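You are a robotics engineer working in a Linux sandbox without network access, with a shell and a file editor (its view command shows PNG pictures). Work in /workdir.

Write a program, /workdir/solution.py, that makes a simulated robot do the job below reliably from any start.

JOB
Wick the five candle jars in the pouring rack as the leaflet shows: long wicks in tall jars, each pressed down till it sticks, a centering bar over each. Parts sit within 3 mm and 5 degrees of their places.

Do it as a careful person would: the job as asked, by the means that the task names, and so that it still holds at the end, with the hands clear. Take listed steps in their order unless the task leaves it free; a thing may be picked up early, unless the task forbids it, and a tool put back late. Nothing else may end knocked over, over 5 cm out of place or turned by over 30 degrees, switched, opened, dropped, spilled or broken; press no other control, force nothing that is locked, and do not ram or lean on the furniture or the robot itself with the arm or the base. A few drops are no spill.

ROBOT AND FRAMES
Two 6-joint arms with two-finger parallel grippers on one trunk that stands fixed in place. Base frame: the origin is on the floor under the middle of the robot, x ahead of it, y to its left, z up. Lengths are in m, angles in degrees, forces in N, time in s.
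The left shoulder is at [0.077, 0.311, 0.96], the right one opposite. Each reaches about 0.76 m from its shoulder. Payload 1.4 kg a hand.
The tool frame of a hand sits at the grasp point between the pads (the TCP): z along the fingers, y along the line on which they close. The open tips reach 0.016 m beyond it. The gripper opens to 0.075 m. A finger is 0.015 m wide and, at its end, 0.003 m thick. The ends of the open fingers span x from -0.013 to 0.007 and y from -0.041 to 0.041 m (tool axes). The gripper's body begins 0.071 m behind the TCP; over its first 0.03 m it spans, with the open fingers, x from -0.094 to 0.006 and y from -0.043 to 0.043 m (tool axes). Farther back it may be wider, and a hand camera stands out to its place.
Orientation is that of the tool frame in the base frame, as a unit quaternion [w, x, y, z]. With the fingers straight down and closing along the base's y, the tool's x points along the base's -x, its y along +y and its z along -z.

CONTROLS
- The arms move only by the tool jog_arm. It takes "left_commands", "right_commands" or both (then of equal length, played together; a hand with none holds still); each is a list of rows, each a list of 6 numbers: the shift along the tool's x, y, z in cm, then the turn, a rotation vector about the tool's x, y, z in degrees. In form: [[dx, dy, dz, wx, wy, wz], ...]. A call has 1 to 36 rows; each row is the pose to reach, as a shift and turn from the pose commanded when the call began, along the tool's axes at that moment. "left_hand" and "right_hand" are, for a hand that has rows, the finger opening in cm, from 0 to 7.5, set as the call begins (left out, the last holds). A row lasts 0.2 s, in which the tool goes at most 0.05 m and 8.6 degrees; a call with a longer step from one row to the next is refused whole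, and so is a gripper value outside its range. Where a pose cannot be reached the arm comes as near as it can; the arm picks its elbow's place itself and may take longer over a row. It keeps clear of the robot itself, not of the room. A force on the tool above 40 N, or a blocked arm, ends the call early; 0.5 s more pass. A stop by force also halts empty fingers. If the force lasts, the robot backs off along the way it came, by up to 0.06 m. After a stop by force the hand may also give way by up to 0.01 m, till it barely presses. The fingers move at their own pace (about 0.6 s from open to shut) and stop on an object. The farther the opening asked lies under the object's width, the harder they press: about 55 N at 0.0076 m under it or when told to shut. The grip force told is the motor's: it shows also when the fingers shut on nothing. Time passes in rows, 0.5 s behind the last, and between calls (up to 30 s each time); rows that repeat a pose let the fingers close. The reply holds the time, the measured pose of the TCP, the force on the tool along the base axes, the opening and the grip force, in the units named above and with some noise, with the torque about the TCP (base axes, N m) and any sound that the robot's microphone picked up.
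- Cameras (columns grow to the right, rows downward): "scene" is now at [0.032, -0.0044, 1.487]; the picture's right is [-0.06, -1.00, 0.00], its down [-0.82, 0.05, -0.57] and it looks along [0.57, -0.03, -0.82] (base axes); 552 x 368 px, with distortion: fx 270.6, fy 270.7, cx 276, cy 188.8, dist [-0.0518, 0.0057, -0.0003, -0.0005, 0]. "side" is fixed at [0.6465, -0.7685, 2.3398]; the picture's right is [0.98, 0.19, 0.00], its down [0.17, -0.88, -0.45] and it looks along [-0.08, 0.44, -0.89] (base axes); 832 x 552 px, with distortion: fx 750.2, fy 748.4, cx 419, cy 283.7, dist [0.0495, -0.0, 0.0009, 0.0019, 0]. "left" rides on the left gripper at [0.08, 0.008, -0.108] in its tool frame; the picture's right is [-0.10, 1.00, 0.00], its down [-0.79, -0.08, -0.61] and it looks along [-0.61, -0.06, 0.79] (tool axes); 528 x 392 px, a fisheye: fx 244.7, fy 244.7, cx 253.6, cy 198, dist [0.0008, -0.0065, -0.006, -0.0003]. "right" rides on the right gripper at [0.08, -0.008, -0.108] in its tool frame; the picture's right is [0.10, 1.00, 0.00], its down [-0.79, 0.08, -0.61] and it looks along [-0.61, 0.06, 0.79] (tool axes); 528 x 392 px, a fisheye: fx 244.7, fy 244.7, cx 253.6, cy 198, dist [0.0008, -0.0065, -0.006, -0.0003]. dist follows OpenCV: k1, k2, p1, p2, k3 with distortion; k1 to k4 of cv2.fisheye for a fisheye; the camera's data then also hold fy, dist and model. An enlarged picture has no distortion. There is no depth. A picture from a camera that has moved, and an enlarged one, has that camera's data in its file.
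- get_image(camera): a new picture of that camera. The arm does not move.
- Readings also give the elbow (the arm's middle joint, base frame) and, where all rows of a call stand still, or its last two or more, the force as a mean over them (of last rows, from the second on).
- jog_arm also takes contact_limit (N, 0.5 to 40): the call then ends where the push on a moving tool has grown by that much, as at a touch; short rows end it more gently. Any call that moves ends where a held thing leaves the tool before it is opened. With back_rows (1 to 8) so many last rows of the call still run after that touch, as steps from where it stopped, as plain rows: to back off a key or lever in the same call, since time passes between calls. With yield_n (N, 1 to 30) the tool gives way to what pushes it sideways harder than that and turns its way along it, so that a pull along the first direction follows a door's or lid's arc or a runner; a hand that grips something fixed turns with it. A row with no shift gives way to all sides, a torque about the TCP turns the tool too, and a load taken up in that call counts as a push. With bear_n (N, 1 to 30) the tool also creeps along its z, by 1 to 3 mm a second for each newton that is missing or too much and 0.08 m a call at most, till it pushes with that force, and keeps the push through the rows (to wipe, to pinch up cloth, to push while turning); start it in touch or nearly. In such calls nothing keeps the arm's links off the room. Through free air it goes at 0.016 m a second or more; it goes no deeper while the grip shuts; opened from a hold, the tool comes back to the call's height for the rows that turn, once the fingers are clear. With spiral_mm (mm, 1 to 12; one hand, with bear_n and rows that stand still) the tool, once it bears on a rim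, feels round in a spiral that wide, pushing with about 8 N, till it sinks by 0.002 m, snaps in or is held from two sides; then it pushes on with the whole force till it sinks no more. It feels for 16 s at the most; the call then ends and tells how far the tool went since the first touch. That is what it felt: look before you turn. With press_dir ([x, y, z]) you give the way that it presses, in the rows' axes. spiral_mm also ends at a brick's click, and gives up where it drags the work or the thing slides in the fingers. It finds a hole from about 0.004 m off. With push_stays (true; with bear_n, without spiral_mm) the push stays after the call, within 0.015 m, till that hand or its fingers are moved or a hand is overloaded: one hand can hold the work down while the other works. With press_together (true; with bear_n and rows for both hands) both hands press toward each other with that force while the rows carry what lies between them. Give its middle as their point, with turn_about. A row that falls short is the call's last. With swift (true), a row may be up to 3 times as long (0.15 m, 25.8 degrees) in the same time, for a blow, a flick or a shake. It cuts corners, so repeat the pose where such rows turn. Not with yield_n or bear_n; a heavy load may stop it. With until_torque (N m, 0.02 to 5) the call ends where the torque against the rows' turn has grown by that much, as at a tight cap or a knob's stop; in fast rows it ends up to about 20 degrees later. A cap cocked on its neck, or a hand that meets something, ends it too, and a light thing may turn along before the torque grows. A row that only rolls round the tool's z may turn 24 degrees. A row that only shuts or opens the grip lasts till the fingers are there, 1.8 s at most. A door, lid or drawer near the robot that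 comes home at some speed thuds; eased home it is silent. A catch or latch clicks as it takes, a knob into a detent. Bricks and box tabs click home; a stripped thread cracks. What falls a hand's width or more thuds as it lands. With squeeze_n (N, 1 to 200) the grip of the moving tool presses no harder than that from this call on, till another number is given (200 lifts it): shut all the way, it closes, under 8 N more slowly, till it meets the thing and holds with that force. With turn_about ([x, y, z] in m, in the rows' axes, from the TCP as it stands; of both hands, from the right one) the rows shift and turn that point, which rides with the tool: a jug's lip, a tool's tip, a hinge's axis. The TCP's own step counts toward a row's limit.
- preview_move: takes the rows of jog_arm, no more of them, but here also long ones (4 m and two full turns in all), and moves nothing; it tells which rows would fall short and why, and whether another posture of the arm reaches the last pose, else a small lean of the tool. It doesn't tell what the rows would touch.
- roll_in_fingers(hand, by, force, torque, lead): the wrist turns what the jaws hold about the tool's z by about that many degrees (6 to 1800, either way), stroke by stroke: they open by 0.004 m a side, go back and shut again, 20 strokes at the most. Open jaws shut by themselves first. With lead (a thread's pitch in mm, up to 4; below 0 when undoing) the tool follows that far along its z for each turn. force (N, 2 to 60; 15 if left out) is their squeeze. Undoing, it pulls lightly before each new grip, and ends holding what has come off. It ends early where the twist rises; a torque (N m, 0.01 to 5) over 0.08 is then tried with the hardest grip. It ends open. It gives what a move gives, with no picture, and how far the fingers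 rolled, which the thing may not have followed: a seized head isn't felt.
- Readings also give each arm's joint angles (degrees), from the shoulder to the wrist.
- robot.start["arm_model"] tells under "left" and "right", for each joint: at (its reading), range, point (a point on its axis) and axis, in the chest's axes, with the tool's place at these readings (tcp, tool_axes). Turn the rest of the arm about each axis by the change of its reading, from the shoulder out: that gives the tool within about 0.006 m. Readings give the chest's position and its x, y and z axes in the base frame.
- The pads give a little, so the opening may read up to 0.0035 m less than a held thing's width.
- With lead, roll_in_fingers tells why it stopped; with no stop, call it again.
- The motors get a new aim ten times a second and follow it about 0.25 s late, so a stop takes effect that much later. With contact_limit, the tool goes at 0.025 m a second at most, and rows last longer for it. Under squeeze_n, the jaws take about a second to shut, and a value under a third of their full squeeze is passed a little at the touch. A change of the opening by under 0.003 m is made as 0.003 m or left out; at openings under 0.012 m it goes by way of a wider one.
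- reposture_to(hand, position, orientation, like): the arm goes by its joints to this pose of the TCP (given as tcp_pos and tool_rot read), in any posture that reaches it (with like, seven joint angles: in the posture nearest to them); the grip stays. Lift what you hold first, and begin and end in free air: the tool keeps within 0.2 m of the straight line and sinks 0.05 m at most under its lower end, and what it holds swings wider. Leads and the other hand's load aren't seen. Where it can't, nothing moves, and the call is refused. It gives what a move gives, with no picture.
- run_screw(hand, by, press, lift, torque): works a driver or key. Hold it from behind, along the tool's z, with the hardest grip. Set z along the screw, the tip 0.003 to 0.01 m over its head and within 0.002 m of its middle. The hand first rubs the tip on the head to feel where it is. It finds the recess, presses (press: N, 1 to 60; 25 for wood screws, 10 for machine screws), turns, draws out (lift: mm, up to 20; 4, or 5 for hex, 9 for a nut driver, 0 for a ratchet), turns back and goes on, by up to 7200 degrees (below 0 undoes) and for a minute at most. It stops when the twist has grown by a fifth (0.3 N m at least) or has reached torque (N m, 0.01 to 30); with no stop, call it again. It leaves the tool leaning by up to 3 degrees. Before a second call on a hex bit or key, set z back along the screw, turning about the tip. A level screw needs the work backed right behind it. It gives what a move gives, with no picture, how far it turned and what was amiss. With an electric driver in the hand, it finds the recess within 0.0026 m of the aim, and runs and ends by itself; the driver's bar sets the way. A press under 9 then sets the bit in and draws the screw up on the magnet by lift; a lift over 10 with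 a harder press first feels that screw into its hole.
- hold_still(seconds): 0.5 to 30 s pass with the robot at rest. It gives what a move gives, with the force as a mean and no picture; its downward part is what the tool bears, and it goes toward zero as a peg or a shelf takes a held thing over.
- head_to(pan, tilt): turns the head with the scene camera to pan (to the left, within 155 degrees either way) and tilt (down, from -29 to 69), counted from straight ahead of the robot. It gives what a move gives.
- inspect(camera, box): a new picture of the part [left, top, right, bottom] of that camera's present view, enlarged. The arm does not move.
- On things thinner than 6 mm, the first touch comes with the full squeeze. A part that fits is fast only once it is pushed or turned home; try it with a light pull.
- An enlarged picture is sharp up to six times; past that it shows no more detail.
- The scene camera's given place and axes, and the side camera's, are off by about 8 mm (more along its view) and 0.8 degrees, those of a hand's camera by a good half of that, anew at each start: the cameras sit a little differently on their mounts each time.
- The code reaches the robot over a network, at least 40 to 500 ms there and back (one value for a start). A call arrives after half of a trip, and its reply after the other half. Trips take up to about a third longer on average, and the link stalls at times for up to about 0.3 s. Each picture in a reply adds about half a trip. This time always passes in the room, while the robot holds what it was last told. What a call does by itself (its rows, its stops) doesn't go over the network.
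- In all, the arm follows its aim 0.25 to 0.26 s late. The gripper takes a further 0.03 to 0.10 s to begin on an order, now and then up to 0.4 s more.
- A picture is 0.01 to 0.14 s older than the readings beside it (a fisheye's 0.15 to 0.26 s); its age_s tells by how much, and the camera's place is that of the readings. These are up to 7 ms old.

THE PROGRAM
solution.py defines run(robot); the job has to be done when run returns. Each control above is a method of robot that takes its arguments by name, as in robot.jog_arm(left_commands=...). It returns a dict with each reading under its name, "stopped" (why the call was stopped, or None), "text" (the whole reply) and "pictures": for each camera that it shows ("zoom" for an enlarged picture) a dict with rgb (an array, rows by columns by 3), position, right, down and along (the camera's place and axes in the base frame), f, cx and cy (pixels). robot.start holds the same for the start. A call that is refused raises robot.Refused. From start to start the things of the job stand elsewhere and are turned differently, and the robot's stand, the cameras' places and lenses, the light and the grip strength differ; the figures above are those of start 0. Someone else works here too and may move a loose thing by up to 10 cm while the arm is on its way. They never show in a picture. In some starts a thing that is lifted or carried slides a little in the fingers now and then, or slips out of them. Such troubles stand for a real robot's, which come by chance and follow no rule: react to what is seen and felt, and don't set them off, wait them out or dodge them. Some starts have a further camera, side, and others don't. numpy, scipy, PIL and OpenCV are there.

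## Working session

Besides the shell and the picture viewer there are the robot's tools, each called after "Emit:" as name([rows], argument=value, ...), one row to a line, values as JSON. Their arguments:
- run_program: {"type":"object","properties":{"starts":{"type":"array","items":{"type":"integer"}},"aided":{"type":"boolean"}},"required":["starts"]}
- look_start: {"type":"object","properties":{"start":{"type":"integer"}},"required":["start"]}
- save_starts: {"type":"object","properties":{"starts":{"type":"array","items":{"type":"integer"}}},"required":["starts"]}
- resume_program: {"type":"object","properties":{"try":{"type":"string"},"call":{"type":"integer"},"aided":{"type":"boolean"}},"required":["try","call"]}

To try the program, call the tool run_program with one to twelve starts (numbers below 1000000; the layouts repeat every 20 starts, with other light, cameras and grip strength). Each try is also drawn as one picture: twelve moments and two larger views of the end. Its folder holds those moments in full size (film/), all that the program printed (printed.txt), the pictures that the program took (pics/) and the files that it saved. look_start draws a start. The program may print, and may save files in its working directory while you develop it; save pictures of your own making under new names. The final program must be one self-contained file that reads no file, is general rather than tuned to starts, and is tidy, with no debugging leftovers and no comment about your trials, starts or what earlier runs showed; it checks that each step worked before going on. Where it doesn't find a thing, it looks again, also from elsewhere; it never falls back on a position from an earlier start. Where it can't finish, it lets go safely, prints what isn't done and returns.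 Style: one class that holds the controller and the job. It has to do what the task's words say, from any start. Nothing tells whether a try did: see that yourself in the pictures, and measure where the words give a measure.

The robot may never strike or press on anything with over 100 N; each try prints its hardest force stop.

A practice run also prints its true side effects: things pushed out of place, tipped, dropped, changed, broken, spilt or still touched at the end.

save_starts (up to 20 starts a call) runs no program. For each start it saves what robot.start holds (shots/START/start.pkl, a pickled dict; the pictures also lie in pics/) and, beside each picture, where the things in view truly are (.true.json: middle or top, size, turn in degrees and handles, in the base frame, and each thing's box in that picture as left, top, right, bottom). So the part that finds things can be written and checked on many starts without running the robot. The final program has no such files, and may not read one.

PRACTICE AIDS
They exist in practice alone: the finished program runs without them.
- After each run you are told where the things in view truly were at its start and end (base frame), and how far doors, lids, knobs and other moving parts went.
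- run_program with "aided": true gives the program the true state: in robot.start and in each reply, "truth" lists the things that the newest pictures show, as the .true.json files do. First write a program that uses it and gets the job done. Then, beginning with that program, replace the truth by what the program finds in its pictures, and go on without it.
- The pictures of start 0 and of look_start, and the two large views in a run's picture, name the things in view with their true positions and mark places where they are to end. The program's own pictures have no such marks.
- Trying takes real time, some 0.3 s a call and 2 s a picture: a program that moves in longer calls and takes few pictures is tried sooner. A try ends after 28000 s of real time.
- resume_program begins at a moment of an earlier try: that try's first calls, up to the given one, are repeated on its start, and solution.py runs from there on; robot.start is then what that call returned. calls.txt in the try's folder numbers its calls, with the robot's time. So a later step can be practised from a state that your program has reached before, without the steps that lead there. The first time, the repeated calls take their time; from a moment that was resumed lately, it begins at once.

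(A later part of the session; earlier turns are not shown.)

```bash
cd /workdir && cat src/b_vision.py src/c_filter.py
```

```text
# ---------------------------------------------------------------- pictures

def camera_pose(picture):
    axes = np.c_[picture["right"], picture["down"], picture["along"]]
    return frame(picture["position"], Rotation.from_matrix(axes).as_matrix())


def project(picture, camera, points):
    """The pixels at which a camera at this pose sees the points."""
    x, y, z = np.moveaxis((points - camera[:3, 3]) @ camera[:3, :3], -1, 0)
    if picture.get("model") == "fisheye":
        off_axis = np.maximum(np.hypot(x, y), 1e-9)
        angle = np.arctan2(off_axis, z)
        bent = np.minimum(angle, 1.3) ** 2
        scale = angle * np.polyval([*picture["dist"][::-1], 1], bent) / off_axis
    else:
        scale = 1 / np.maximum(z, 1e-3)
    return np.stack([picture["cx"] + picture["f"] * x * scale,
                     picture["cy"] + picture["f"] * y * scale], axis=-1)


def in_picture(picture, pixels, border=3):
    rows, columns = picture["rgb"].shape[:2]
    inside = ((pixels > border) & (pixels < np.array([columns, rows]) - 1 - border)).all(-1)
    if picture.get("model") == "fisheye":
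        inside &= np.linalg.norm(pixels - [picture["cx"], picture["cy"]], axis=-1) < 245 - border
    return inside


def sample(image, pixels):
    pixels = pixels.astype(np.float32)
    return cv2.remap(image, pixels[..., 0], pixels[..., 1], cv2.INTER_LINEAR,
                     borderMode=cv2.BORDER_REPLICATE)


def edge_field(image, floor):
    """Edge strength (0 to 1) times the cosine and sine of twice the edge normal's angle."""
    across = cv2.Sobel(image, cv2.CV_32F, 1, 0, scale=1 / 8)
    down = cv2.Sobel(image, cv2.CV_32F, 0, 1, scale=1 / 8)
    xx, yy, xy = (across ** 2).sum(2), (down ** 2).sum(2), (across * down).sum(2)
    return np.dstack([xx - yy, 2 * xy]) / (xx + yy + floor ** 2)[..., None]


def edge_maps(view, shrink):
    """How well an edge of each of 12 directions fits at each pixel of the shrunk picture."""
    if shrink not in view.maps:
        small = cv2.resize(view.image, None, fx=1 / shrink, fy=1 / shrink,
                           interpolation=cv2.INTER_AREA)
        field = edge_field(small, 0.03)
        strength = np.linalg.norm(field, axis=2)
        angles = np.arange(12) * np.pi / 6
        view.maps[shrink] = np.array([
            np.maximum(2 * (field @ np.float32([np.cos(a), np.sin(a)])) - strength, -0.3 * strength)
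            for a in angles])
    return view.maps[shrink]


def best_shift(view, seen, reach, shrink):
    """The shift in the picture, up to `reach` pixels, that lays an outline best on edges."""
    maps, every = edge_maps(view, shrink), 1 + len(seen.pixels) // 90
    pixels, normals = seen.pixels[::every], seen.normals[::every]
    steps = np.arange(-np.ceil(reach / shrink), np.ceil(reach / shrink) + 1).astype(int)
    column, row = np.round((pixels + 0.5) / shrink - 0.5).astype(int).T
    direction = np.round(np.arctan2(normals[:, 1], normals[:, 0]) * 12 / np.pi).astype(int) % 12
    rows = np.clip(row[:, None] + steps, 0, maps.shape[1] - 1)
    columns = np.clip(column[:, None] + steps, 0, maps.shape[2] - 1)
    score = maps[direction[:, None, None], rows[:, :, None], columns[:, None, :]].mean(0)
    down, across = np.unravel_index(score.argmax(), score.shape)
    return score.max(), np.array([steps[across], steps[down]]) * shrink


def edge_peaks(view, pixels, normals, reach):
    """Edges along each normal: half-pixel offsets, strengths (0 to 1) and exact offsets."""
    offsets = np.arange(-2 * reach - 3, 2 * reach + 4) / 2
    line = pixels[:, None] + offsets[:, None] * normals[:, None]
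    along = normals[:, None, ::-1] * [1, -1]
    profile = sum(sample(view.image, line + k * along) for k in (-3, -1.5, 0, 1.5, 3)) / 5
    slope = np.linalg.norm(profile[:, 3:] - profile[:, :-3], axis=2) / 1.5
    before, here, after = slope[:, :-2], slope[:, 1:-1], slope[:, 2:]
    offsets = offsets[1:-4] + 0.75
    strength = np.where((here >= before) & (here > after), here ** 2 / (here ** 2 + view.grain ** 2), 0)
    exact = offsets + 0.25 * (before - after) / np.minimum(before - 2 * here + after, -1e-9)
    return offsets, strength, np.where(strength > 0, exact, offsets)


def settle(peaks, slopes, noise, prior, pull, starts, widths):
    """Pull trial twists onto the nearest edges, ever more sharply; return the best.

    `slopes` tells how each edge point moves along its normal with a twist. Also returns
    each point's edge offset and its support (0 to 1) at the best twist.
    """
    offsets, strength, exact = peaks
    points, twists = np.arange(len(slopes)), starts
    products = (slopes[:, :, None] * slopes[:, None, :]).reshape(-1, 36)

    def lookup(table):
        index = np.round((twists @ slopes.T - offsets[0]) * 2).astype(int)
        return table[points, np.clip(index, 0, len(offsets) - 1)]

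    for width in widths:
        mass, moment = (gaussian_filter1d(table, 2 * width, axis=1, mode="constant") * 5 * width
                        for table in (strength, strength * exact))
        target, support = moment / np.maximum(mass, 1e-9), np.minimum(mass, 1)
        for _ in range(3):
            weight = lookup(support) / (noise ** 2 + 2 * max(width - widths[-1], 0) ** 2)
            normal = (weight @ products).reshape(-1, 6, 6) + prior
            right = (weight * lookup(target)) @ slopes + prior @ pull
            twists = np.linalg.solve(normal, right[..., None])[..., 0]
    strain = (((twists - pull) @ prior) * (twists - pull)).sum(1)
    best = np.argmax(lookup(support).mean(1) - 0.004 * strain)
    return twists[best], lookup(target)[best], lookup(support)[best]


class Trouble(Exception):
    """A step did not go as planned."""


class CandleWicker:
    """The controller and the job."""

    def __init__(self, robot):
        self.robot = robot
        self.reply = robot.start
        self.random = np.random.default_rng(0)
        self.parts = []
        self.rack = None
        self.board = None
        self.stations = [{} for _ in LEAFLET_ORDER]
        self.arms = {}
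        self.unrest = 0                 # seconds to wait till a picture shows the arms at rest
        size = len(ARM_SPREAD)
        self.state = np.zeros(2 * size)
        self.covariance = np.diag(np.tile(ARM_SPREAD, 2) ** 2)
        for number, hand in enumerate(HANDS):
            arm = self.arms[hand] = arm_geometry(robot.start, hand)
            arm.states = np.arange(size) + number * size
            arm.reading = arm.command = self.reading(hand)
            arm.opening = robot.start[f"{hand}_width"]
            arm.holding = None
            arm.trim = np.zeros(6)
            arm.lens = robot.start["pictures"][hand]
            arm.mount = inverse(arm.reading) @ camera_pose(arm.lens)
            self.state[arm.states[SAG]] = USUAL_SAG

    # ------------------------------------------------------------ the filter

    def reading(self, hand):
        w, x, y, z = self.reply[f"{hand}_tool_rot"]
        return frame(self.reply[f"{hand}_tcp_pos"], Rotation.from_quat([x, y, z, w]).as_matrix())

    def true_tool(self, hand, reading):
        """Where the tool truly is at a reading, and how that depends on the state."""
        arm = self.arms[hand]
        own = self.state[arm.states]
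        joints = backward(arm, reading[None])[0][0]
        nominal, points, axes = forward(arm, joints)
        load = (np.cross(carry(nominal, [0, 0, -0.1]) - points, -UP) * axes).sum(1)[1:5]
        tool, points, axes = forward(arm, joints + own[OFFSET] + np.r_[0, own[SAG] * load, 0])
        tool = tool @ inverse(nominal) @ reading @ frame(own[TIP])
        foot = frame(arm.points[0])
        tool = nudged(nudged(foot, own[BASE]) @ inverse(foot) @ tool, own[PLAY])
        by_joint = np.vstack([np.cross(axes, tool[:3, 3] - own[BASE][:3] - points).T, axes.T])
        slopes = np.zeros((6, len(self.state)))
        slopes[:, arm.states] = np.hstack([
            by_joint, by_joint[:, 1:5] * load, lever(tool[:3, 3] - arm.points[0]),
            twice(tool[:3, :3])[:, :3], np.zeros((6, 6)), np.eye(6)])
        return tool, slopes

    def chained(self, parent, pose, states):
        """A frame given in its parent's frame: its world pose and dependence on the state."""
        origin, parent_slopes = self.locate(parent)
        world = origin @ pose
        slopes = lever(world[:3, 3] - origin[:3, 3]) @ parent_slopes
        slopes[:, states] += twice(origin[:3, :3])
        return world, slopes

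    def locate(self, item):
        """World pose, and its dependence on the state, of a part, a hand or the world (None)."""
        if item is None:
            return np.eye(4), np.zeros((6, len(self.state)))
        if isinstance(item, str):
            return self.true_tool(item, self.arms[item].reading)
        return self.chained(item.parent, nudged(item.pose, self.state[item.states]), item.states)

    def where(self, item):
        return self.locate(item)[0]

    def camera(self, hand):
        arm = self.arms[hand]
        states = arm.states[MOUNT]
        return self.chained(hand, nudged(arm.mount, self.state[states]), states)

    def relative(self, hand, item):
        """The camera's pose, an item's pose, and how the item moves as that camera sees it."""
        (camera, camera_slopes), (pose, slopes) = self.camera(hand), self.locate(item)
        return camera, pose, slopes - lever(pose[:3, 3] - camera[:3, 3]) @ camera_slopes

    def add_part(self, part, pose, spread):
        """Enter a part at a world pose, or start its estimate afresh there."""
        if part.states is None:
            part.states = np.arange(6) + len(self.state)
            self.state = np.r_[self.state, np.zeros(6)]
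            self.covariance = np.pad(self.covariance, (0, 6))
        if not any(part is known for known in self.parts):
            self.parts.append(part)
        part.pose, part.parent = pose, None
        self.state[part.states] = 0
        self.covariance[part.states] = self.covariance[:, part.states] = 0
        self.loosen(part, spread)

    def drop_part(self, part):
        self.parts = [known for known in self.parts if known is not part]

    def loosen(self, part, spread, axes=np.eye(3)):
        """Allow for a part having moved by `spread` along and about the given world axes."""
        mapping = twice(self.where(part.parent)[:3, :3].T @ axes) * np.array(spread)
        self.covariance[np.ix_(part.states, part.states)] += mapping @ mapping.T

    def attach(self, part, parent):
        """From now on the part moves with `parent`."""
        (pose, slopes), (origin, parent_slopes) = self.locate(part), self.locate(parent)
        mapping = np.eye(len(self.state))
        mapping[part.states] = twice(origin[:3, :3].T) @ (
            slopes - lever(pose[:3, 3] - origin[:3, 3]) @ parent_slopes)
        self.covariance = mapping @ self.covariance @ mapping.T
        part.pose, part.parent = inverse(origin) @ pose, parent
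        self.state[part.states] = 0

    def correct(self, measure):
        """An iterated Kalman step; `measure` gives errors of unit spread and their slopes."""
        before = self.state.copy()
        for _ in range(3):
            error, slopes = measure()
            error = error + slopes @ (self.state - before)
            shared = self.covariance @ slopes.T
            gain = shared @ np.linalg.inv(slopes @ shared + np.eye(len(error)))
            self.state = before + gain @ error
        self.covariance -= gain @ shared.T
        self.covariance = (self.covariance + self.covariance.T) / 2
        for part in self.parts:
            part.pose = nudged(part.pose, self.state[part.states])
            self.state[part.states] = 0

    def constrain(self, part, support, pose, spread):
        """The part lies at `pose` in the frame of `support`, within `spread` per axis."""
        def measure():
            (actual, slopes), (origin, origin_slopes) = self.locate(part), self.locate(support)
            weights = twice(origin[:3, :3].T) / np.array(spread)[:, None]
            slopes = slopes - lever(actual[:3, 3] - origin[:3, 3]) @ origin_slopes
            return weights @ twist_between(actual, origin @ pose), weights @ slopes
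        self.correct(measure)

    def note_motion(self, hand, reading):
        """The part of an arm's error that no model explains is forgotten as the arm moves on."""
        arm = self.arms[hand]
        change = twist_between(arm.reading, reading)
        travel = np.linalg.norm(change[:3]) + 0.2 * np.linalg.norm(change[3:])
        arm.reading = reading
        if travel > 0.3 * MM:
            kept, states = np.exp(-0.02 - travel / 0.2), arm.states[PLAY]
            self.state[states] *= kept
            self.covariance[states] *= kept
            self.covariance[:, states] *= kept
            self.covariance[states, states] += (1 - kept ** 2) * PLAY_SPREAD ** 2

    # ------------------------------------------------------------ seeing

    def new_view(self, hand, picture):
        self.note_motion(hand, camera_pose(picture) @ inverse(self.arms[hand].mount))
        image = cv2.GaussianBlur(np.log(picture["rgb"].astype(np.float32) + 20), (0, 0), 0.8)
        steps = np.linalg.norm(np.diff(image[::3], axis=1), axis=2)
        grain = max(0.008, 2.5 * float(np.percentile(steps, 40)))
        return SimpleNamespace(hand=hand, picture=picture, image=image, grain=grain, maps={})

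    def look(self, hand, points):
        """A picture from a hand, enlarged to show the given world points."""
        time.sleep(self.unrest)
        self.unrest = 0
        lens = self.arms[hand].lens
        size = np.array(lens["rgb"].shape[1::-1])
        pixels = project(lens, self.camera(hand)[0], points)
        low = np.array([lens["cx"], lens["cy"]]) - [205, 185]
        high = np.minimum(low + [410, 370], size - 1)
        pixels = np.clip(pixels, low, high)
        half = np.maximum(np.ptp(pixels, axis=0) / 2 + 8, 40)
        middle = np.clip((pixels.min(0) + pixels.max(0)) / 2, low + 40, high - 40)
        box = np.r_[np.maximum(middle - half, low), np.minimum(middle + half, high)]
        reply = self.robot.inspect(camera=hand, box=[int(side) for side in box])
        return self.new_view(hand, reply["pictures"]["zoom"])

    def screens(self, but=None):
        """A test for which world points are hidden from an eye by the hands or known parts."""
        hands = [(inverse(self.where(hand)), hand_solids(self.arms[hand].opening, camera=False))
                 for hand in HANDS]
        others = [(part, self.where(part)) for part in self.parts if part is not but]

        def hidden(eye, points):
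            result = np.zeros(len(points), bool)
            for into, solids in hands:
                local_eye, local = carry(into, eye), carry(into, points)
                for (_, planes), shift in solids:
                    result |= hidden_by_solid(local_eye - shift, local - shift, planes, 0.8 * MM)
            rays = unit(points - eye)
            for part, pose in others:
                offset = carry(pose, UP * part.height / 2) - eye
                if part.kind in ("rack", "board") or np.linalg.norm(np.cross(rays, offset), axis=1).min() < 0.05:
                    into = inverse(pose)
                    result |= hidden_by_part(part, carry(into, eye), carry(into, points), own=False)
            return result
        return hidden

    def seen_edges(self, view, camera, part, pose, hidden):
        """The part's visible edge points: their places, pixels, normals and edge numbers, and
        their share of all that face the camera."""
        eye = carry(inverse(pose), camera[:3, 3])
        points, facing = outline(part.edges, eye)
        if part.kind != "fingers":
            facing &= ~hidden_by_part(part, eye, points, own=True)
        points, tangents = carry(pose, points[facing]), part.edges[facing, 3:6] @ pose[:3, :3].T
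        pixels = project(view.picture, camera, points)
        along = project(view.picture, camera, points + 1e-4 * tangents) - pixels
        shown = in_picture(view.picture, pixels)
        if hidden is not None and shown.any():
            shown[shown] = ~hidden(camera[:3, 3], points[shown])
        return SimpleNamespace(points=points[shown], pixels=pixels[shown], share=shown.mean(),
                               normals=unit(along[shown, ::-1] * [1, -1]),
                               numbers=part.edges[facing, -1][shown].astype(int))

    def pixel_slopes(self, view, camera, pose, points):
        """How the points' pixels move with a twist of the part."""
        pixels = project(view.picture, camera, points)
        by_shift = np.stack([project(view.picture, camera, points + 1e-5 * axis) - pixels
                             for axis in np.eye(3)], axis=2) / 1e-5
        return np.concatenate([by_shift, np.cross((points - pose[:3, 3])[:, None], by_shift)], axis=2)

    def refine(self, view, camera, part, pose, expected, spread, reach, hidden):
        """Fit a part's edges from a pose that is within `reach` pixels of the truth."""
        prior = np.linalg.inv(spread)
        for trials, reach in ((40, reach), (12, min(reach, 4)), (1, 2)):
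            seen = self.seen_edges(view, camera, part, pose, hidden)
            count = len(seen.points)
            if count < 15:
                return None
            slopes = np.einsum("ni,nij->nj", seen.normals, self.pixel_slopes(view, camera, pose, seen.points))
            scale = np.linalg.norm(slopes[:, :3], axis=1)
            noise = np.hypot(0.25, 0.08 * MM * scale) * np.sqrt(max(count / 25, 1))
            width = float(np.clip(0.2 * MM * np.median(scale), 0.7, 1.6))
            scatter = np.linalg.inv(prior + 15 * slopes.T @ slopes / count / reach ** 2)
            starts = self.random.normal(size=(trials, 6)) @ np.linalg.cholesky(scatter).T
            starts[0] = 0
            widths = [w for w in (reach / 3, reach / 5) if w > width] + [width]
            twist, target, support = settle(edge_peaks(view, seen.pixels, seen.normals, int(reach) + 3),
                                            slopes, noise, prior, twist_between(pose, expected), starts, widths)
            pose = nudged(pose, twist)
        # Besides the noise of its points, each edge as a whole may lie a little off the model.
        weights = np.sqrt(support) / noise
        bias = np.eye(seen.numbers.max() + 1)[seen.numbers] * (weights * np.hypot(0.2, 0.15 * MM * scale))[:, None]
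        sizes = (bias ** 2).sum(0)
        rows = np.c_[slopes, target - slopes @ twist] * weights[:, None]
        rows -= bias @ (((1 - (1 + sizes) ** -0.5) / np.maximum(sizes, 1e-12))[:, None] * (bias.T @ rows))
        left, values, right = np.linalg.svd(rows[:, :6], full_matrices=False)
        strain = twist_between(expected, pose)
        return SimpleNamespace(pose=pose, camera=camera, quality=support.mean(), share=seen.share,
                               strain=strain @ prior @ strain, weights=values[:, None] * right,
                               error=left.T @ rows[:, 6], points=seen.points, support=support)

    def match(self, view, camera, part, guess, spread, hidden):
        """The best fit of a part near a guessed pose, or None if it is out of sight."""
        points = self.seen_edges(view, camera, part, guess, None).points
        if len(points) < 15:
            return None
        moves = self.pixel_slopes(view, camera, guess, points[::4])
        mean = moves.mean(0)
        shift_spread = mean @ spread @ mean.T
        by_shift = spread @ mean.T @ np.linalg.inv(shift_spread)
        rest = spread - by_shift @ mean @ spread
        reach = 3 * np.sqrt(np.linalg.eigvalsh(shift_spread)[-1])
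        warp = 2.5 * np.sqrt(np.einsum("nij,jk,nik->n", moves, rest, moves).mean())
        if max(reach, warp) < 8:
            return self.refine(view, camera, part, guess, guess, spread, max(reach, warp, 4), hidden)
        size = np.ptp(project(view.picture, camera, points), axis=0).max()
        shrink, trials = int(np.clip(max(reach / 25, size / 130), 1, 6)), []
        for number in range(int(np.clip((warp / shrink) ** 2, 1, 80))):
            twist = self.random.multivariate_normal(np.zeros(6), rest, check_valid="ignore")
            pose = nudged(guess, twist) if number else guess
            seen = self.seen_edges(view, camera, part, pose, hidden)
            if len(seen.pixels) >= 15:
                score, shift = best_shift(view, seen, reach, shrink)
                trials.append((score, nudged(pose, by_shift @ shift)))
        fits = [self.refine(view, camera, part, pose, guess, spread,
                            np.clip(warp, 2 + shrink, 4 + 2.5 * shrink), hidden)
                for _, pose in sorted(trials, key=lambda trial: -trial[0])[:4]]
        return max(filter(None, fits), key=lambda fit: fit.quality - 0.004 * fit.strain, default=None)

    def misfit(self, hand, item, fit):
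        """How a fit differs from the filter's estimate: errors of unit spread and their slopes."""
        camera, pose, slopes = self.relative(hand, item)
        weights = fit.weights @ twice(fit.camera[:3, :3] @ camera[:3, :3].T)
        seen = camera @ inverse(fit.camera) @ fit.pose
        return weights @ twist_between(pose, seen) + fit.error, weights @ slopes

    def surprise(self, hand, item, fit):
        error, slopes = self.misfit(hand, item, fit)
        return error @ np.linalg.solve(slopes @ self.covariance @ slopes.T + np.eye(6), error)

    def absorb(self, hand, item, fit):
        """Feed a fit of a part, or of the hand's own fingers, to the filter."""
        self.correct(lambda: self.misfit(hand, item, fit))

    def fit_known(self, view, item, model=None, slack=(0.15 * MM, 0.15 * DEG)):
        """Fit a part (or another model in the item's place) where the filter expects it."""
        camera, pose, slopes = self.relative(view.hand, item)
        spread = 2 * slopes @ self.covariance @ slopes.T + np.diag(np.repeat(slack, 3) ** 2)
        hidden = None if item in HANDS else self.screens(but=item)
        return self.match(view, camera, model or item, pose, spread, hidden)
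```

```bash
cd /workdir && cat src/d_track.py src/e_move.py src/f_plan.py src/g_handle.py
```

```text
    def calibrate_camera(self, hand):
        """Find how the camera sits on its hand, from the fingers at two openings."""
        for opening in (0.075, 0.04):
            self.set_opening(hand, opening)
            fingers = SimpleNamespace(kind="fingers",
                                      edges=numbered(finger_edges(self.arms[hand].opening)))
            view = self.look(hand, carry(self.where(hand), fingers.edges[fingers.edges[:, 2] > -0.025, :3]))
            fit = self.fit_known(view, hand, fingers)
            if fit is None or fit.quality < 0.5:
                return False
            self.absorb(hand, hand, fit)
        return True

    def track(self, view, part, plays=(NUDGE,)):
        """Update a part from a view, allowing for it having moved by one of the given plays.

        Returns True if it was found, False if it is missing, None if it is out of sight.
        """
        fit, moved = self.fit_known(view, part), plays[0]
        if fit is None or fit.share < {"rack": 0.06, "wick": 0.15}.get(part.kind, 0.25):
            return None
        for play in plays:
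            if fit.quality < SURE_FIT or fit.strain > 15:
                wider = self.fit_known(view, part, slack=play)
                if wider and wider.quality > fit.quality + 0.08 and wider.share > 0.7 * fit.share:
                    fit, moved = wider, play
        if fit.quality < FAIR_FIT:
            return False
        self.loosen(part, np.repeat([0.03 * MM, 0.02 * DEG], 3))
        for share in (0.1, 0.25, 0.5, 1):
            if self.surprise(view.hand, part, fit) > 25:
                self.loosen(part, share * np.repeat(moved, 3))
        self.absorb(view.hand, part, fit)
        return True

    def outline_of(self, part):
        return carry(self.where(part), part.skin)

    def observe(self, hand, parts, points=None):
        """Look closely at some parts; tell for each what `track` found."""
        if points is None:
            points = np.vstack([self.outline_of(part) for part in parts])
        view = self.look(hand, points)
        return [self.track(view, part) for part in parts]

    def rest_on_board(self, part):
        """If a part stands level at the board's height, it stands on the board."""
        pose = self.where(part)
        if tilt_of(pose) < 4 * DEG and abs(pose[2, 3] - BOARD) < 4 * MM:
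            self.constrain(part, None, level_frame([*pose[:2, 3], BOARD], yaw_of(pose)),
                           [1, 1, 0.25 * MM, 0.15 * DEG, 0.15 * DEG, 10])

    # ------------------------------------------------------------ moving

    def jog(self, hand, commands, **options):
        """Send an arm through commanded poses. Returns why it stopped early, or None."""
        arm = self.arms[hand]
        for first in range(0, len(commands), 24):
            batch, into = commands[first:first + 24], inverse(arm.command)
            rows = [(twist_between(np.eye(4), into @ pose) / np.repeat([0.01, DEG], 3)).tolist()
                    for pose in batch]
            self.reply = self.robot.jog_arm(**{f"{hand}_commands": rows}, **options)
            for side in HANDS:
                self.note_motion(side, self.reading(side))
                self.arms[side].opening = self.reply[f"{side}_width"]
            arm.command, self.unrest = batch[-1], 0.35
            if self.reply["stopped"]:
                arm.command = arm.reading
                return self.reply["stopped"]
        return None

    def set_opening(self, hand, opening, **options):
        opening = min(opening, 0.075)
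        if opening == 0 or abs(opening - self.arms[hand].opening) > 1.5 * MM:
            self.jog(hand, [self.arms[hand].command], **{f"{hand}_hand": 100 * opening}, **options)

    def reading_for(self, hand, tool):
        """What the arm has to read for its tool to be truly at this pose."""
        reading = tool
        for _ in range(3):
            reading = reading @ inverse(self.true_tool(hand, reading)[0]) @ tool
        return reading

    def command_for(self, hand, tool, push=0.0):
        """The command that brings the soft arm to a tool pose, pressing down with `push` N."""
        arm, reading = self.arms[hand], self.reading_for(hand, tool)
        joints = backward(arm, reading[None])[0][0]
        nominal, points, axes = forward(arm, joints)
        force = UP * ((arm.holding.weight if arm.holding else 0) - push)
        torques = (np.cross(nominal[:3, 3] - points, force) * axes).sum(1)
        return forward(arm, joints + torques / STIFFNESS)[0] @ inverse(nominal) @ reading

    def follow(self, hand, commands):
        """Send an arm through commands that should neither stop it nor cost it its load."""
        stopped = self.jog(hand, commands)
        self.check_grip(hand)
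        if stopped:
            raise Trouble(f"the {hand} arm was stopped: {stopped}")

    def steer(self, hand, tool, push=0.0, pace=0.012, rest=0):
        """Move straight to a nearby tool pose. Returns the twist by which it was missed."""
        arm = self.arms[hand]
        command = nudged(self.command_for(hand, tool, push), arm.trim)
        self.follow(hand, between(arm.command, command, pace, 4 * DEG) + [command] * rest)
        return twist_between(self.where(hand), tool)

    def trim_by(self, hand, miss, gains):
        """Add a share of a miss to the correction for the joints' friction."""
        trim = self.arms[hand].trim + miss * gains
        self.arms[hand].trim = np.r_[capped(trim[:3], 0.012), capped(trim[3:], 2 * DEG)]

    def align(self, hand, tool, within, height=1.5 * MM, tries=6):
        """Steer to a tool pose until the hand is within the given distances of it."""
        for _ in range(tries):
            miss = self.steer(hand, tool)
            aside, off, askew = np.linalg.norm(miss[:2]), abs(miss[2]), np.linalg.norm(miss[3:])
            if aside < within and off < height and askew < 0.8 * DEG:
                return True
            self.trim_by(hand, miss, np.repeat([0.8 if aside > 1.5 * MM else 0.5,
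                                                0.7 * (off > 0.7 * height),
                                                0.6 * (askew > 0.5 * DEG)], [2, 1, 3]))
        return False

    def check_grip(self, hand):
        arm = self.arms[hand]
        if arm.holding is not None and arm.opening < arm.held_width - 1.2 * MM:
            raise Trouble(f"the {arm.holding.name} slipped out of the {hand} hand")

    def joints_for(self, hand, tools):
        """Joint angles for a stack of true tool poses, and how much room the limits leave."""
        arm = self.arms[hand]
        own = self.state[arm.states]
        joints, bend = backward(arm, shifted(tools, -own[BASE][:3]))
        read = joints - own[OFFSET]
        room = np.minimum(read - arm.limits[:, 0], arm.limits[:, 1] - read).min(1)
        return joints, np.minimum(room, (bend - 18 * DEG) / 2)

    def arm_balls(self, hand, tool):
        """Balls (x, y, z, radius) that cover an arm with its tool at this pose."""
        points = forward(self.arms[hand], self.joints_for(hand, tool[None])[0][0])[1]
        links = np.vstack([np.linspace(points[k], points[k + 1], 4) for k in (1, 2, 3)])
        return np.vstack([np.c_[links, np.full(len(links), 0.055)],
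                          np.c_[carry(tool, HAND_BALLS[:, :3]), HAND_BALLS[:, 3]]])

    def gap_to_other_arm(self, hand, tools, others=None):
        """How far the arm stays from the other one, as it stands or at the given tool poses."""
        other = OTHER[hand]
        theirs = np.vstack([self.arm_balls(other, tool) for tool in others or [self.where(other)]])
        own = np.array([self.arm_balls(hand, tool) for tool in tools])
        return (np.linalg.norm(own[:, :, None, :3] - theirs[:, :3], axis=3)
                - own[:, :, None, 3] - theirs[:, 3]).min(axis=(1, 2))

    def obstacles(self, but=()):
        """Surface points of all known things, save the given and the held ones."""
        return np.vstack([np.zeros((0, 3))] + [
            self.outline_of(part) for part in self.parts
            if part.parent not in HANDS and not any(part is other for other in but)])

    def room_gaps(self, points, farthest):
        """How far points stay above the board or table, and before what stands behind them."""
        floor, back = BOARD, farthest + 0.035
        if self.board is not None:
            pose = self.where(self.board)
            over = (np.abs(carry(inverse(pose), points)[..., :2]) < np.array(BOARD_HALF) + 2 * MM).all(-1)
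            floor, back = np.where(over, BOARD, TABLE), max(back, pose[0, 3] + BOARD_HALF[0] + 0.012)
        return points[..., 2] - floor, back + 0.2 * (points[..., 2] - BOARD) - points[..., 0]

    def path_gaps(self, hand, path, obstacles):
        """How far the hand, and what it holds, stay from everything at each pose of a path."""
        arm = self.arms[hand]
        points, gaps = hand_corners(arm.opening), hand_gaps(path, arm.opening, obstacles, 0.03)
        if arm.holding is not None:
            load = carry(arm.holding.pose, arm.holding.skin)
            points = np.vstack([points, load])
            gaps = np.minimum(gaps, cKDTree(obstacles).query(carry(path, load))[0].min(1) - 3 * MM)
        above, before = self.room_gaps(carry(path, points), path[[0, -1], 0, 3].max())
        return np.minimum(gaps, np.minimum(above, before + 0.015).min(1))

    def within_reach(self, hand, tools):
        """The poses, drawn in towards the shoulder where the arm doesn't get there."""
        tools = tools.copy()
        for _ in range(20):
            short = self.joints_for(hand, tools)[1] < 0
            inward = unit((self.arms[hand].points[0] - tools[short, :3, 3]) * [1, 1, 0])
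            tools[short, :3, 3] += 0.004 * inward
        return tools

    def plan_path(self, hand, goal):
        """The lowest free way to a tool pose: up, across and down."""
        arm, start, obstacles = self.arms[hand], self.where(hand), self.obstacles()
        joints = self.joints_for(hand, np.array([start, goal]))[0]
        count = int(max(np.abs(joints[1] - joints[0]).max() / (2 * DEG),
                        np.linalg.norm(goal[:3, 3] - start[:3, 3]) / 0.008)) + 2
        sweep = shifted(np.array([forward(arm, angles)[0] for angles in np.linspace(*joints, count)]),
                        self.state[arm.states[BASE]][:3])
        sweep[0], sweep[-1] = start, goal
        ends = np.minimum(self.path_gaps(hand, sweep[[0, -1]], obstacles) - 1.5 * MM, 0.016)
        best = (-np.inf, None)
        for height in np.arange(0, 0.22, 0.015) + min(start[2, 3], goal[2, 3]):
            across = sweep.copy()
            across[:, 2, 3] = np.maximum(np.linspace(start[2, 3], goal[2, 3], count), height)
            across[1:-1] = self.within_reach(hand, across[1:-1])
            for end, near in ((0, 1), (-1, -2)):
                if across[end, 2, 3] > sweep[end, 2, 3] + MM:
                    across[end] = self.within_reach(hand, across[[end]])[0]
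            legs = [between(start, across[0], 0.008, 2 * DEG), list(across),
                    between(across[-1], goal, 0.008, 2 * DEG)]
            path = np.array(sum(legs, []))
            away = np.linalg.norm((path[:, None, :3, 3] - sweep[[0, -1], :3, 3])[..., :2], axis=2)
            away += 0.2 * np.linalg.norm(path[:, None, :3, :3] - sweep[[0, -1], :3, :3], axis=(2, 3))
            wanted = np.minimum((ends + 0.4 * away).min(1), 0.016)
            spare = (self.path_gaps(hand, path, obstacles) - wanted).min()
            if spare > best[0] and self.joints_for(hand, across)[1].min() > -3 * DEG:
                best = (spare, legs)
            if best[0] >= 0:
                break
        if best[0] < -0.008:
            raise Trouble(f"there is no free way for the {hand} hand")
        return best[1]

    def travel(self, hand, goal):
        """Go to a tool pose by a free way; the other arm makes room if need be."""
        legs = self.plan_path(hand, goal)
        if self.gap_to_other_arm(hand, sum(legs, [])[::3] + [goal]).min() < 0.015:
            self.park(OTHER[hand])
        self.run_legs(hand, legs)

    def run_legs(self, hand, legs):
        arm = self.arms[hand]
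        pace = 0.03 if arm.holding else 0.042
        for leg in legs:
            change = twist_between(self.where(hand), leg[-1])
            if np.linalg.norm(change[:3]) > 5 * MM or np.linalg.norm(change[3:]) > 1.5 * DEG:
                commands = [arm.command]
                for tool in leg[2:-1:3] + leg[-1:]:
                    commands += between(commands[-1], self.command_for(hand, tool), pace, 7.5 * DEG)
                arm.trim = np.zeros(6)
                self.follow(hand, commands[1:] + commands[-1:])
                # The robot's own command is never told: draw its estimate towards the readings.
                drift = twist_between(arm.command, self.command_for(hand, self.where(hand)))
                lost = np.linalg.norm(drift[:3]) > 0.012 or np.linalg.norm(drift[3:]) > 2.5 * DEG
                arm.command = nudged(arm.command, drift * (0.9 if lost else 0.2))

    def park(self, hand):
        """Draw a hand back to its own side, well above everything."""
        side = 1 if hand == "left" else -1
        goal = tool_frame([0.29, side * 0.44, BOARD + 0.22], side * 20 * DEG, 0)
        if np.linalg.norm(self.where(hand)[:3, 3] - goal[:3, 3]) > 0.02:
            self.run_legs(hand, self.plan_path(hand, goal))

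    def vantages(self, hand, target, distances, leans, height=0.0):
        """Free tool poses from which the camera sees a point clear of the fingers."""
        arm = self.arms[hand]
        sight = np.array([-np.sin(14 * DEG), 0, np.cos(14 * DEG)])
        tools = np.array([tool_frame(target, heading, lean * DEG) @ frame(-arm.mount[:3, 3] - distance * sight)
                          for heading in np.arange(24) * 15 * DEG for lean in leans for distance in distances])
        tools = tools[(self.joints_for(hand, tools)[1] > 6 * DEG) & (tools[:, 2, 3] > BOARD + height)]
        above, before = self.room_gaps(carry(tools, hand_corners(0.075)), target[0])
        free = np.minimum(np.minimum(above, before + 0.015).min(1),
                          hand_gaps(tools, 0.075, self.obstacles(), 0.03))
        return tools[free > 0.022]

    # ------------------------------------------------------------ planning

    def rate_holds(self, hand, part, pose, tools, opening, rise, obstacles):
        """For each grip: the cost of holding the part with it at `pose`, and the tool's pose."""
        options = (pose @ symmetries(part))[None] @ tools[:, None]
        flat = options.reshape(-1, 4, 4)
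        cost = np.full(len(flat), np.inf)
        index = np.nonzero(flat[:, 2, 2] < -np.cos(75 * DEG))[0]
        room = np.minimum(self.joints_for(hand, flat[index])[1],
                          self.joints_for(hand, shifted(flat[index], UP * rise))[1])
        index, room = index[room > 2 * DEG], room[room > 2 * DEG]
        corners = hand_corners(opening)
        above, before = self.room_gaps(carry(flat[index], corners), pose[0, 3])
        tips = corners[:, 2] > 0
        gap = np.minimum(above[:, ~tips].min(1), before.min(1) + 0.005)
        fine = (above[:, tips].min(1) > 1.2 * MM) & (gap > 3 * MM)
        index, room = index[fine], room[fine]
        gap = np.minimum(gap[fine], hand_gaps(flat[index], opening, obstacles, 0.016))
        lean = np.arccos(-flat[index, 2, 2].clip(-1, 1))
        cost[index] = np.where(gap > 2.5 * MM, 0, np.inf) + (
            2 * np.maximum(1 - room / (12 * DEG), 0) ** 2 + 5 * np.maximum(1 - gap / 0.016, 0) ** 3
            + (lean / (50 * DEG)) ** 2)
        cost = cost.reshape(options.shape[:2])
        best = cost.argmin(1)
        return cost.min(1), options[np.arange(len(best)), best]

    def holds(self, part, pose, rise):
        """For each hand and kind of grip, the costs and tool poses of `rate_holds`."""
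        obstacles = self.obstacles(but=[part])
        return {(hand, number): self.rate_holds(hand, part, pose, way.tools, way.width + OPEN_BY,
                                                rise, obstacles)
                for hand in HANDS for number, way in enumerate(part.grips)}

    @staticmethod
    def best_move(part, first, second):
        """The cheapest way to take a part with one of the first holds to one of the second."""
        (hand, number), total = min(((key, first[key][0] + second[key][0] + part.grips[key[1]].cost)
                                     for key in first), key=lambda option: option[1].min())
        best = total.argmin()
        return SimpleNamespace(cost=total[best], hand=hand, width=part.grips[number].width,
                               tool=first[hand, number][1][best])

    def free_spots(self, part, count):
        """Places on the board with room to put a part down, the handiest first."""
        grid = np.array(list(itertools.product(np.linspace(-1, 1, 12), np.linspace(-1, 1, 30), [0])))
        spots = carry(self.where(self.board), grid * (np.r_[BOARD_HALF, 0] - 0.04))
        others = self.obstacles(but=[part, self.board])
        room = cKDTree(others[:, :2]).query(spots[:, :2])[0] - np.abs(part.skin[:, :2]).max()
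        reach = np.max([np.linalg.norm((spots - arm.points[0])[:, :2], axis=1)
                        for arm in self.arms.values()], axis=0)
        score = np.minimum(room, 0.045) - 0.25 * np.maximum(reach - 0.45, 0)
        chosen = []
        for spot in spots[np.argsort(-score)][room[np.argsort(-score)] > 0.012]:
            if len(chosen) < count and all(np.linalg.norm(spot - other) > 0.045 for other in chosen):
                chosen.append(spot)
        return chosen

    def laid_down(self, part, attitude, count):
        """Poses in which a part could be put down on the board, turned as `attitude`."""
        lowest = (part.skin @ attitude.T)[:, 2].min()
        middle = attitude @ (UP * part.height / 2) * [1, 1, 0]
        round_one = part.kind != "bar" and attitude[2, 2] > 0.999
        yaws = [0] if round_one else np.arange(0, 180 if attitude[2, 2] > 0.999 else 360, 22.5) * DEG
        return [level_frame(spot - UP * lowest, yaw) @ frame(-middle, attitude)
                for spot in self.free_spots(part, count) for yaw in yaws]

    def plan_move(self, part, goal, rise):
        """The next move that takes a part towards a goal: straight there, or to the board first."""
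        here = self.holds(part, self.where(part), PICK_RISE)
        there = self.holds(part, goal, rise)
        best = self.best_move(part, here, there)
        best.stop = None
        if best.cost > STOP_COST + 1:
            for stop in self.laid_down(part, np.eye(3), 5):
                halfway = self.holds(part, stop, PICK_RISE)
                move = self.best_move(part, here, halfway)
                move.cost += STOP_COST + self.best_move(part, halfway, there).cost
                move.stop = stop
                best = min(best, move, key=lambda option: option.cost)
        return best

    def seat(self, kind, station):
        """Where a part of this kind belongs, in the frame of the rack."""
        height = {"jar": 0, "wick": RECESS_FLOOR, "bar": JAR_HEIGHT[LEAFLET_ORDER[station]] - BAR_UNDERSIDE}
        return level_frame(ring_seat(station) + UP * (RACK_PLATE + height[kind]), np.pi / 2)

    @staticmethod
    def way_in(kind, station):
        """How far a part goes down from where it first meets its seat."""
        size = LEAFLET_ORDER[station]
        return {"jar": RING_TOP - RACK_PLATE, "wick": JAR_HEIGHT[size] - RECESS_FLOOR,
                "bar": WICK_HEIGHT[size] + RECESS_FLOOR - JAR_HEIGHT[size]}[kind]

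    # ------------------------------------------------------------ handling

    def study_rack(self, hand, count):
        """Look at the rack from widely differing postures, to learn the arm's errors."""
        arm, visited = self.arms[hand], []
        for number in range(count):
            rack = self.where(self.rack)
            seats = sorted((carry(rack, ring_seat(k)) for k in range(5)),
                           key=lambda seat: np.linalg.norm(seat - arm.points[0]))
            target = seats[1 + number % 2]
            tools = self.vantages(hand, target, (0.3, 0.36), (-10, 5, 20, 35), height=0.17)
            joints = self.joints_for(hand, tools)[0] * [2, 1, 1, 1.5, 2, 0.6]
            if visited:
                best = np.min([np.linalg.norm(joints - old, axis=1) for old in visited], axis=0).argmax()
            else:
                best = np.argmin(np.abs(joints[:, 4:]).sum(1) + tools[:, 2, 2])
            visited.append(joints[best])
            self.travel(hand, tools[best])
            if number == 0:
                self.calibrate_camera(hand)
                self.set_opening(hand, 0.075)
            self.observe(hand, [self.rack])

    def pick(self, move, part):
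        hand, arm = move.hand, self.arms[move.hand]
        hold = inverse(self.where(part)) @ move.tool
        up = unit(UP - move.tool[:3, 1] * move.tool[2, 1])
        self.set_opening(hand, move.width + OPEN_BY)
        self.travel(hand, shifted(move.tool, up * PICK_RISE))
        for rise in (0.7 * PICK_RISE, 0):
            if not self.observe(hand, [part])[0]:
                raise Trouble(f"the {part.name} is not where it was")
            self.align(hand, shifted(self.where(part) @ hold, up * rise), 1.2 * MM, 2 * MM)
        self.observe(hand, [part])
        self.align(hand, self.where(part) @ hold, 0.8 * MM, 1.2 * MM)
        self.set_opening(hand, 0, squeeze_n=40)
        if not -3.6 * MM < arm.opening - move.width < 2 * MM or arm.opening < 0.5 * MM:
            raise Trouble(f"the fingers missed the {part.name}")
        self.attach(part, hand)
        arm.holding, arm.held_width = part, arm.opening
        self.loosen(part, np.repeat([0.7 * MM, 1.5 * DEG], 3))
        self.steer(hand, shifted(self.where(hand), up * 0.025))
        if not self.observe(hand, [part])[0]:
            raise Trouble(f"the {part.name} is not seen in the {hand} hand")

    def release(self, hand, rise):
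        arm = self.arms[hand]
        part, tool = arm.holding, self.where(hand)
        self.attach(part, None)
        self.loosen(part, np.repeat([0.7 * MM, 1.0 * DEG], 3))
        arm.holding = None
        self.set_opening(hand, arm.held_width + OPEN_BY + MM)
        self.steer(hand, shifted(tool, rise * unit(UP - tool[:3, 1] * tool[2, 1])))

    def tool_for(self, hand, part, pose, rise):
        """The best pose in which the hand can bring what it holds to `pose`."""
        cost, tools = self.rate_holds(hand, part, pose, inverse(part.pose)[None],
                                      self.arms[hand].held_width + OPEN_BY, rise, self.obstacles())
        return tools[0] if np.isfinite(cost[0]) else None

    def put_down(self, hand, part, pose):
        tool = self.tool_for(hand, part, pose, 0.02)
        if tool is None:
            raise Trouble(f"the {part.name} can't be put down as it is held")
        pose = tool @ part.pose
        self.travel(hand, shifted(tool, UP * 0.02))
        self.observe(hand, [part])
        for rise in (0.005, 0):
            self.steer(hand, shifted(pose @ inverse(part.pose), UP * rise))
        self.release(hand, PICK_RISE)
        self.observe(hand, [part])
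        self.rest_on_board(part)

    def post_watch(self, hand, points, busy):
        """Place a hand so that its camera sees from the side where the other hand works."""
        target, worker = points.mean(0), OTHER[hand]
        tools = self.vantages(hand, target, (0.27, 0.33, 0.4), (20, 35, 50, 60))
        if len(tools):
            tools = tools[self.gap_to_other_arm(hand, tools, busy) > 0.035]
        if not len(tools):
            return False
        hidden, eyes = self.screens(), carry(tools, self.arms[hand].mount[None, :3, 3])[:, 0]
        sight = unit(target - self.camera(worker)[0][:3, 3])
        across = np.abs(unit(target - eyes) @ unit(np.cross(UP, sight)))
        score = (across - 1.5 * np.linalg.norm(target - eyes, axis=1)
                 - 2 * np.array([hidden(eye, points).mean() for eye in eyes]))
        for tool in tools[np.argsort(-score)[:5]]:
            if self.gap_to_other_arm(hand, sum(self.plan_path(hand, tool), [])[::3]).min() > 0.02:
                self.travel(hand, tool)
                return True
        return False

    def place_of(self, kind, station, rise=0.0):
        """The world pose of a part that is `rise` above its seat, going by what carries it."""
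        pose = self.where(self.rack) @ self.seat(kind, station)
        placed = self.stations[station]
        if kind == "wick":
            pose[:2, 3] = self.where(placed["jar"])[:2, 3]
        pose = shifted(pose, UP * rise)
        if kind == "bar":
            wick = self.where(placed["wick"])
            along = min(pose[2, 3] + BAR_UNDERSIDE - wick[2, 3], placed["wick"].height)
            pose[:2, 3] = carry(wick, UP * along)[:2]
        return pose

    def insert(self, hand, part, station):
        kind, placed, arm = part.kind, self.stations[station], self.arms[hand]
        depth = self.way_in(kind, station)
        tool = self.tool_for(hand, part, self.place_of(kind, station), depth + 0.01)
        if tool is None:
            raise Trouble(f"the {part.name} can't be put in as it is held")
        spin = inverse(self.place_of(kind, station)) @ tool @ part.pose

        def aim(rise):
            return self.place_of(kind, station, rise) @ spin @ inverse(part.pose)

        def survey(hands):
            for eye in hands:
                points = np.vstack([self.outline_of(each) for each in [part, *placed.values()]]
                                   + [carry(self.place_of("jar", station), RING_ZONE)])
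                self.observe(eye, [self.rack, *placed.values(), part], points)

        def risen():
            return self.where(part)[2, 3] - self.place_of(kind, station)[2, 3]

        def lower(rise, push=0.0):
            miss = self.steer(hand, aim(rise), push, pace=0.004, rest=1)
            self.trim_by(hand, miss, np.repeat([0.4, 0, 0.3], [2, 1, 3]) * (push == 0))

        self.travel(hand, aim(depth + 0.015))
        survey([hand])
        mouth = self.place_of(kind, station, depth)[:3, 3]
        points = np.vstack([circle_edge(JAR_RADIUS + 0.002 if kind == "jar" else 0.004, z, 8, middle=mouth)[:, :3]
                            for z in (0.002, 0.008, 0.014)])
        hands = [hand] + [OTHER[hand]] * self.post_watch(OTHER[hand], points, [aim(0), aim(depth)])
        self.align(hand, aim(depth + 0.007), 1.5 * MM, 2.5 * MM)
        survey(hands)
        self.align(hand, aim(depth + 0.003), 0.6 * MM)
        survey(hands)
        self.align(hand, aim(depth + 0.003), 0.5 * MM)
        for rise in [depth, depth - 0.003, depth - 0.006, depth / 2, 0.008, 0.004, 0]:
            if rise < risen() - 0.001:
                lower(rise)
                if risen() > rise + 0.003:
                    lower(risen(), part.weight + 2)
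                survey(hands)
        lower(0, part.weight + 2)
        survey(hands)
        if kind == "wick":
            self.press_wick(hand, aim, lambda: survey(hands))
        lower(risen(), part.weight + 0.2)
        self.release(hand, PICK_RISE)
        survey(hands)
        placed[kind] = part
```

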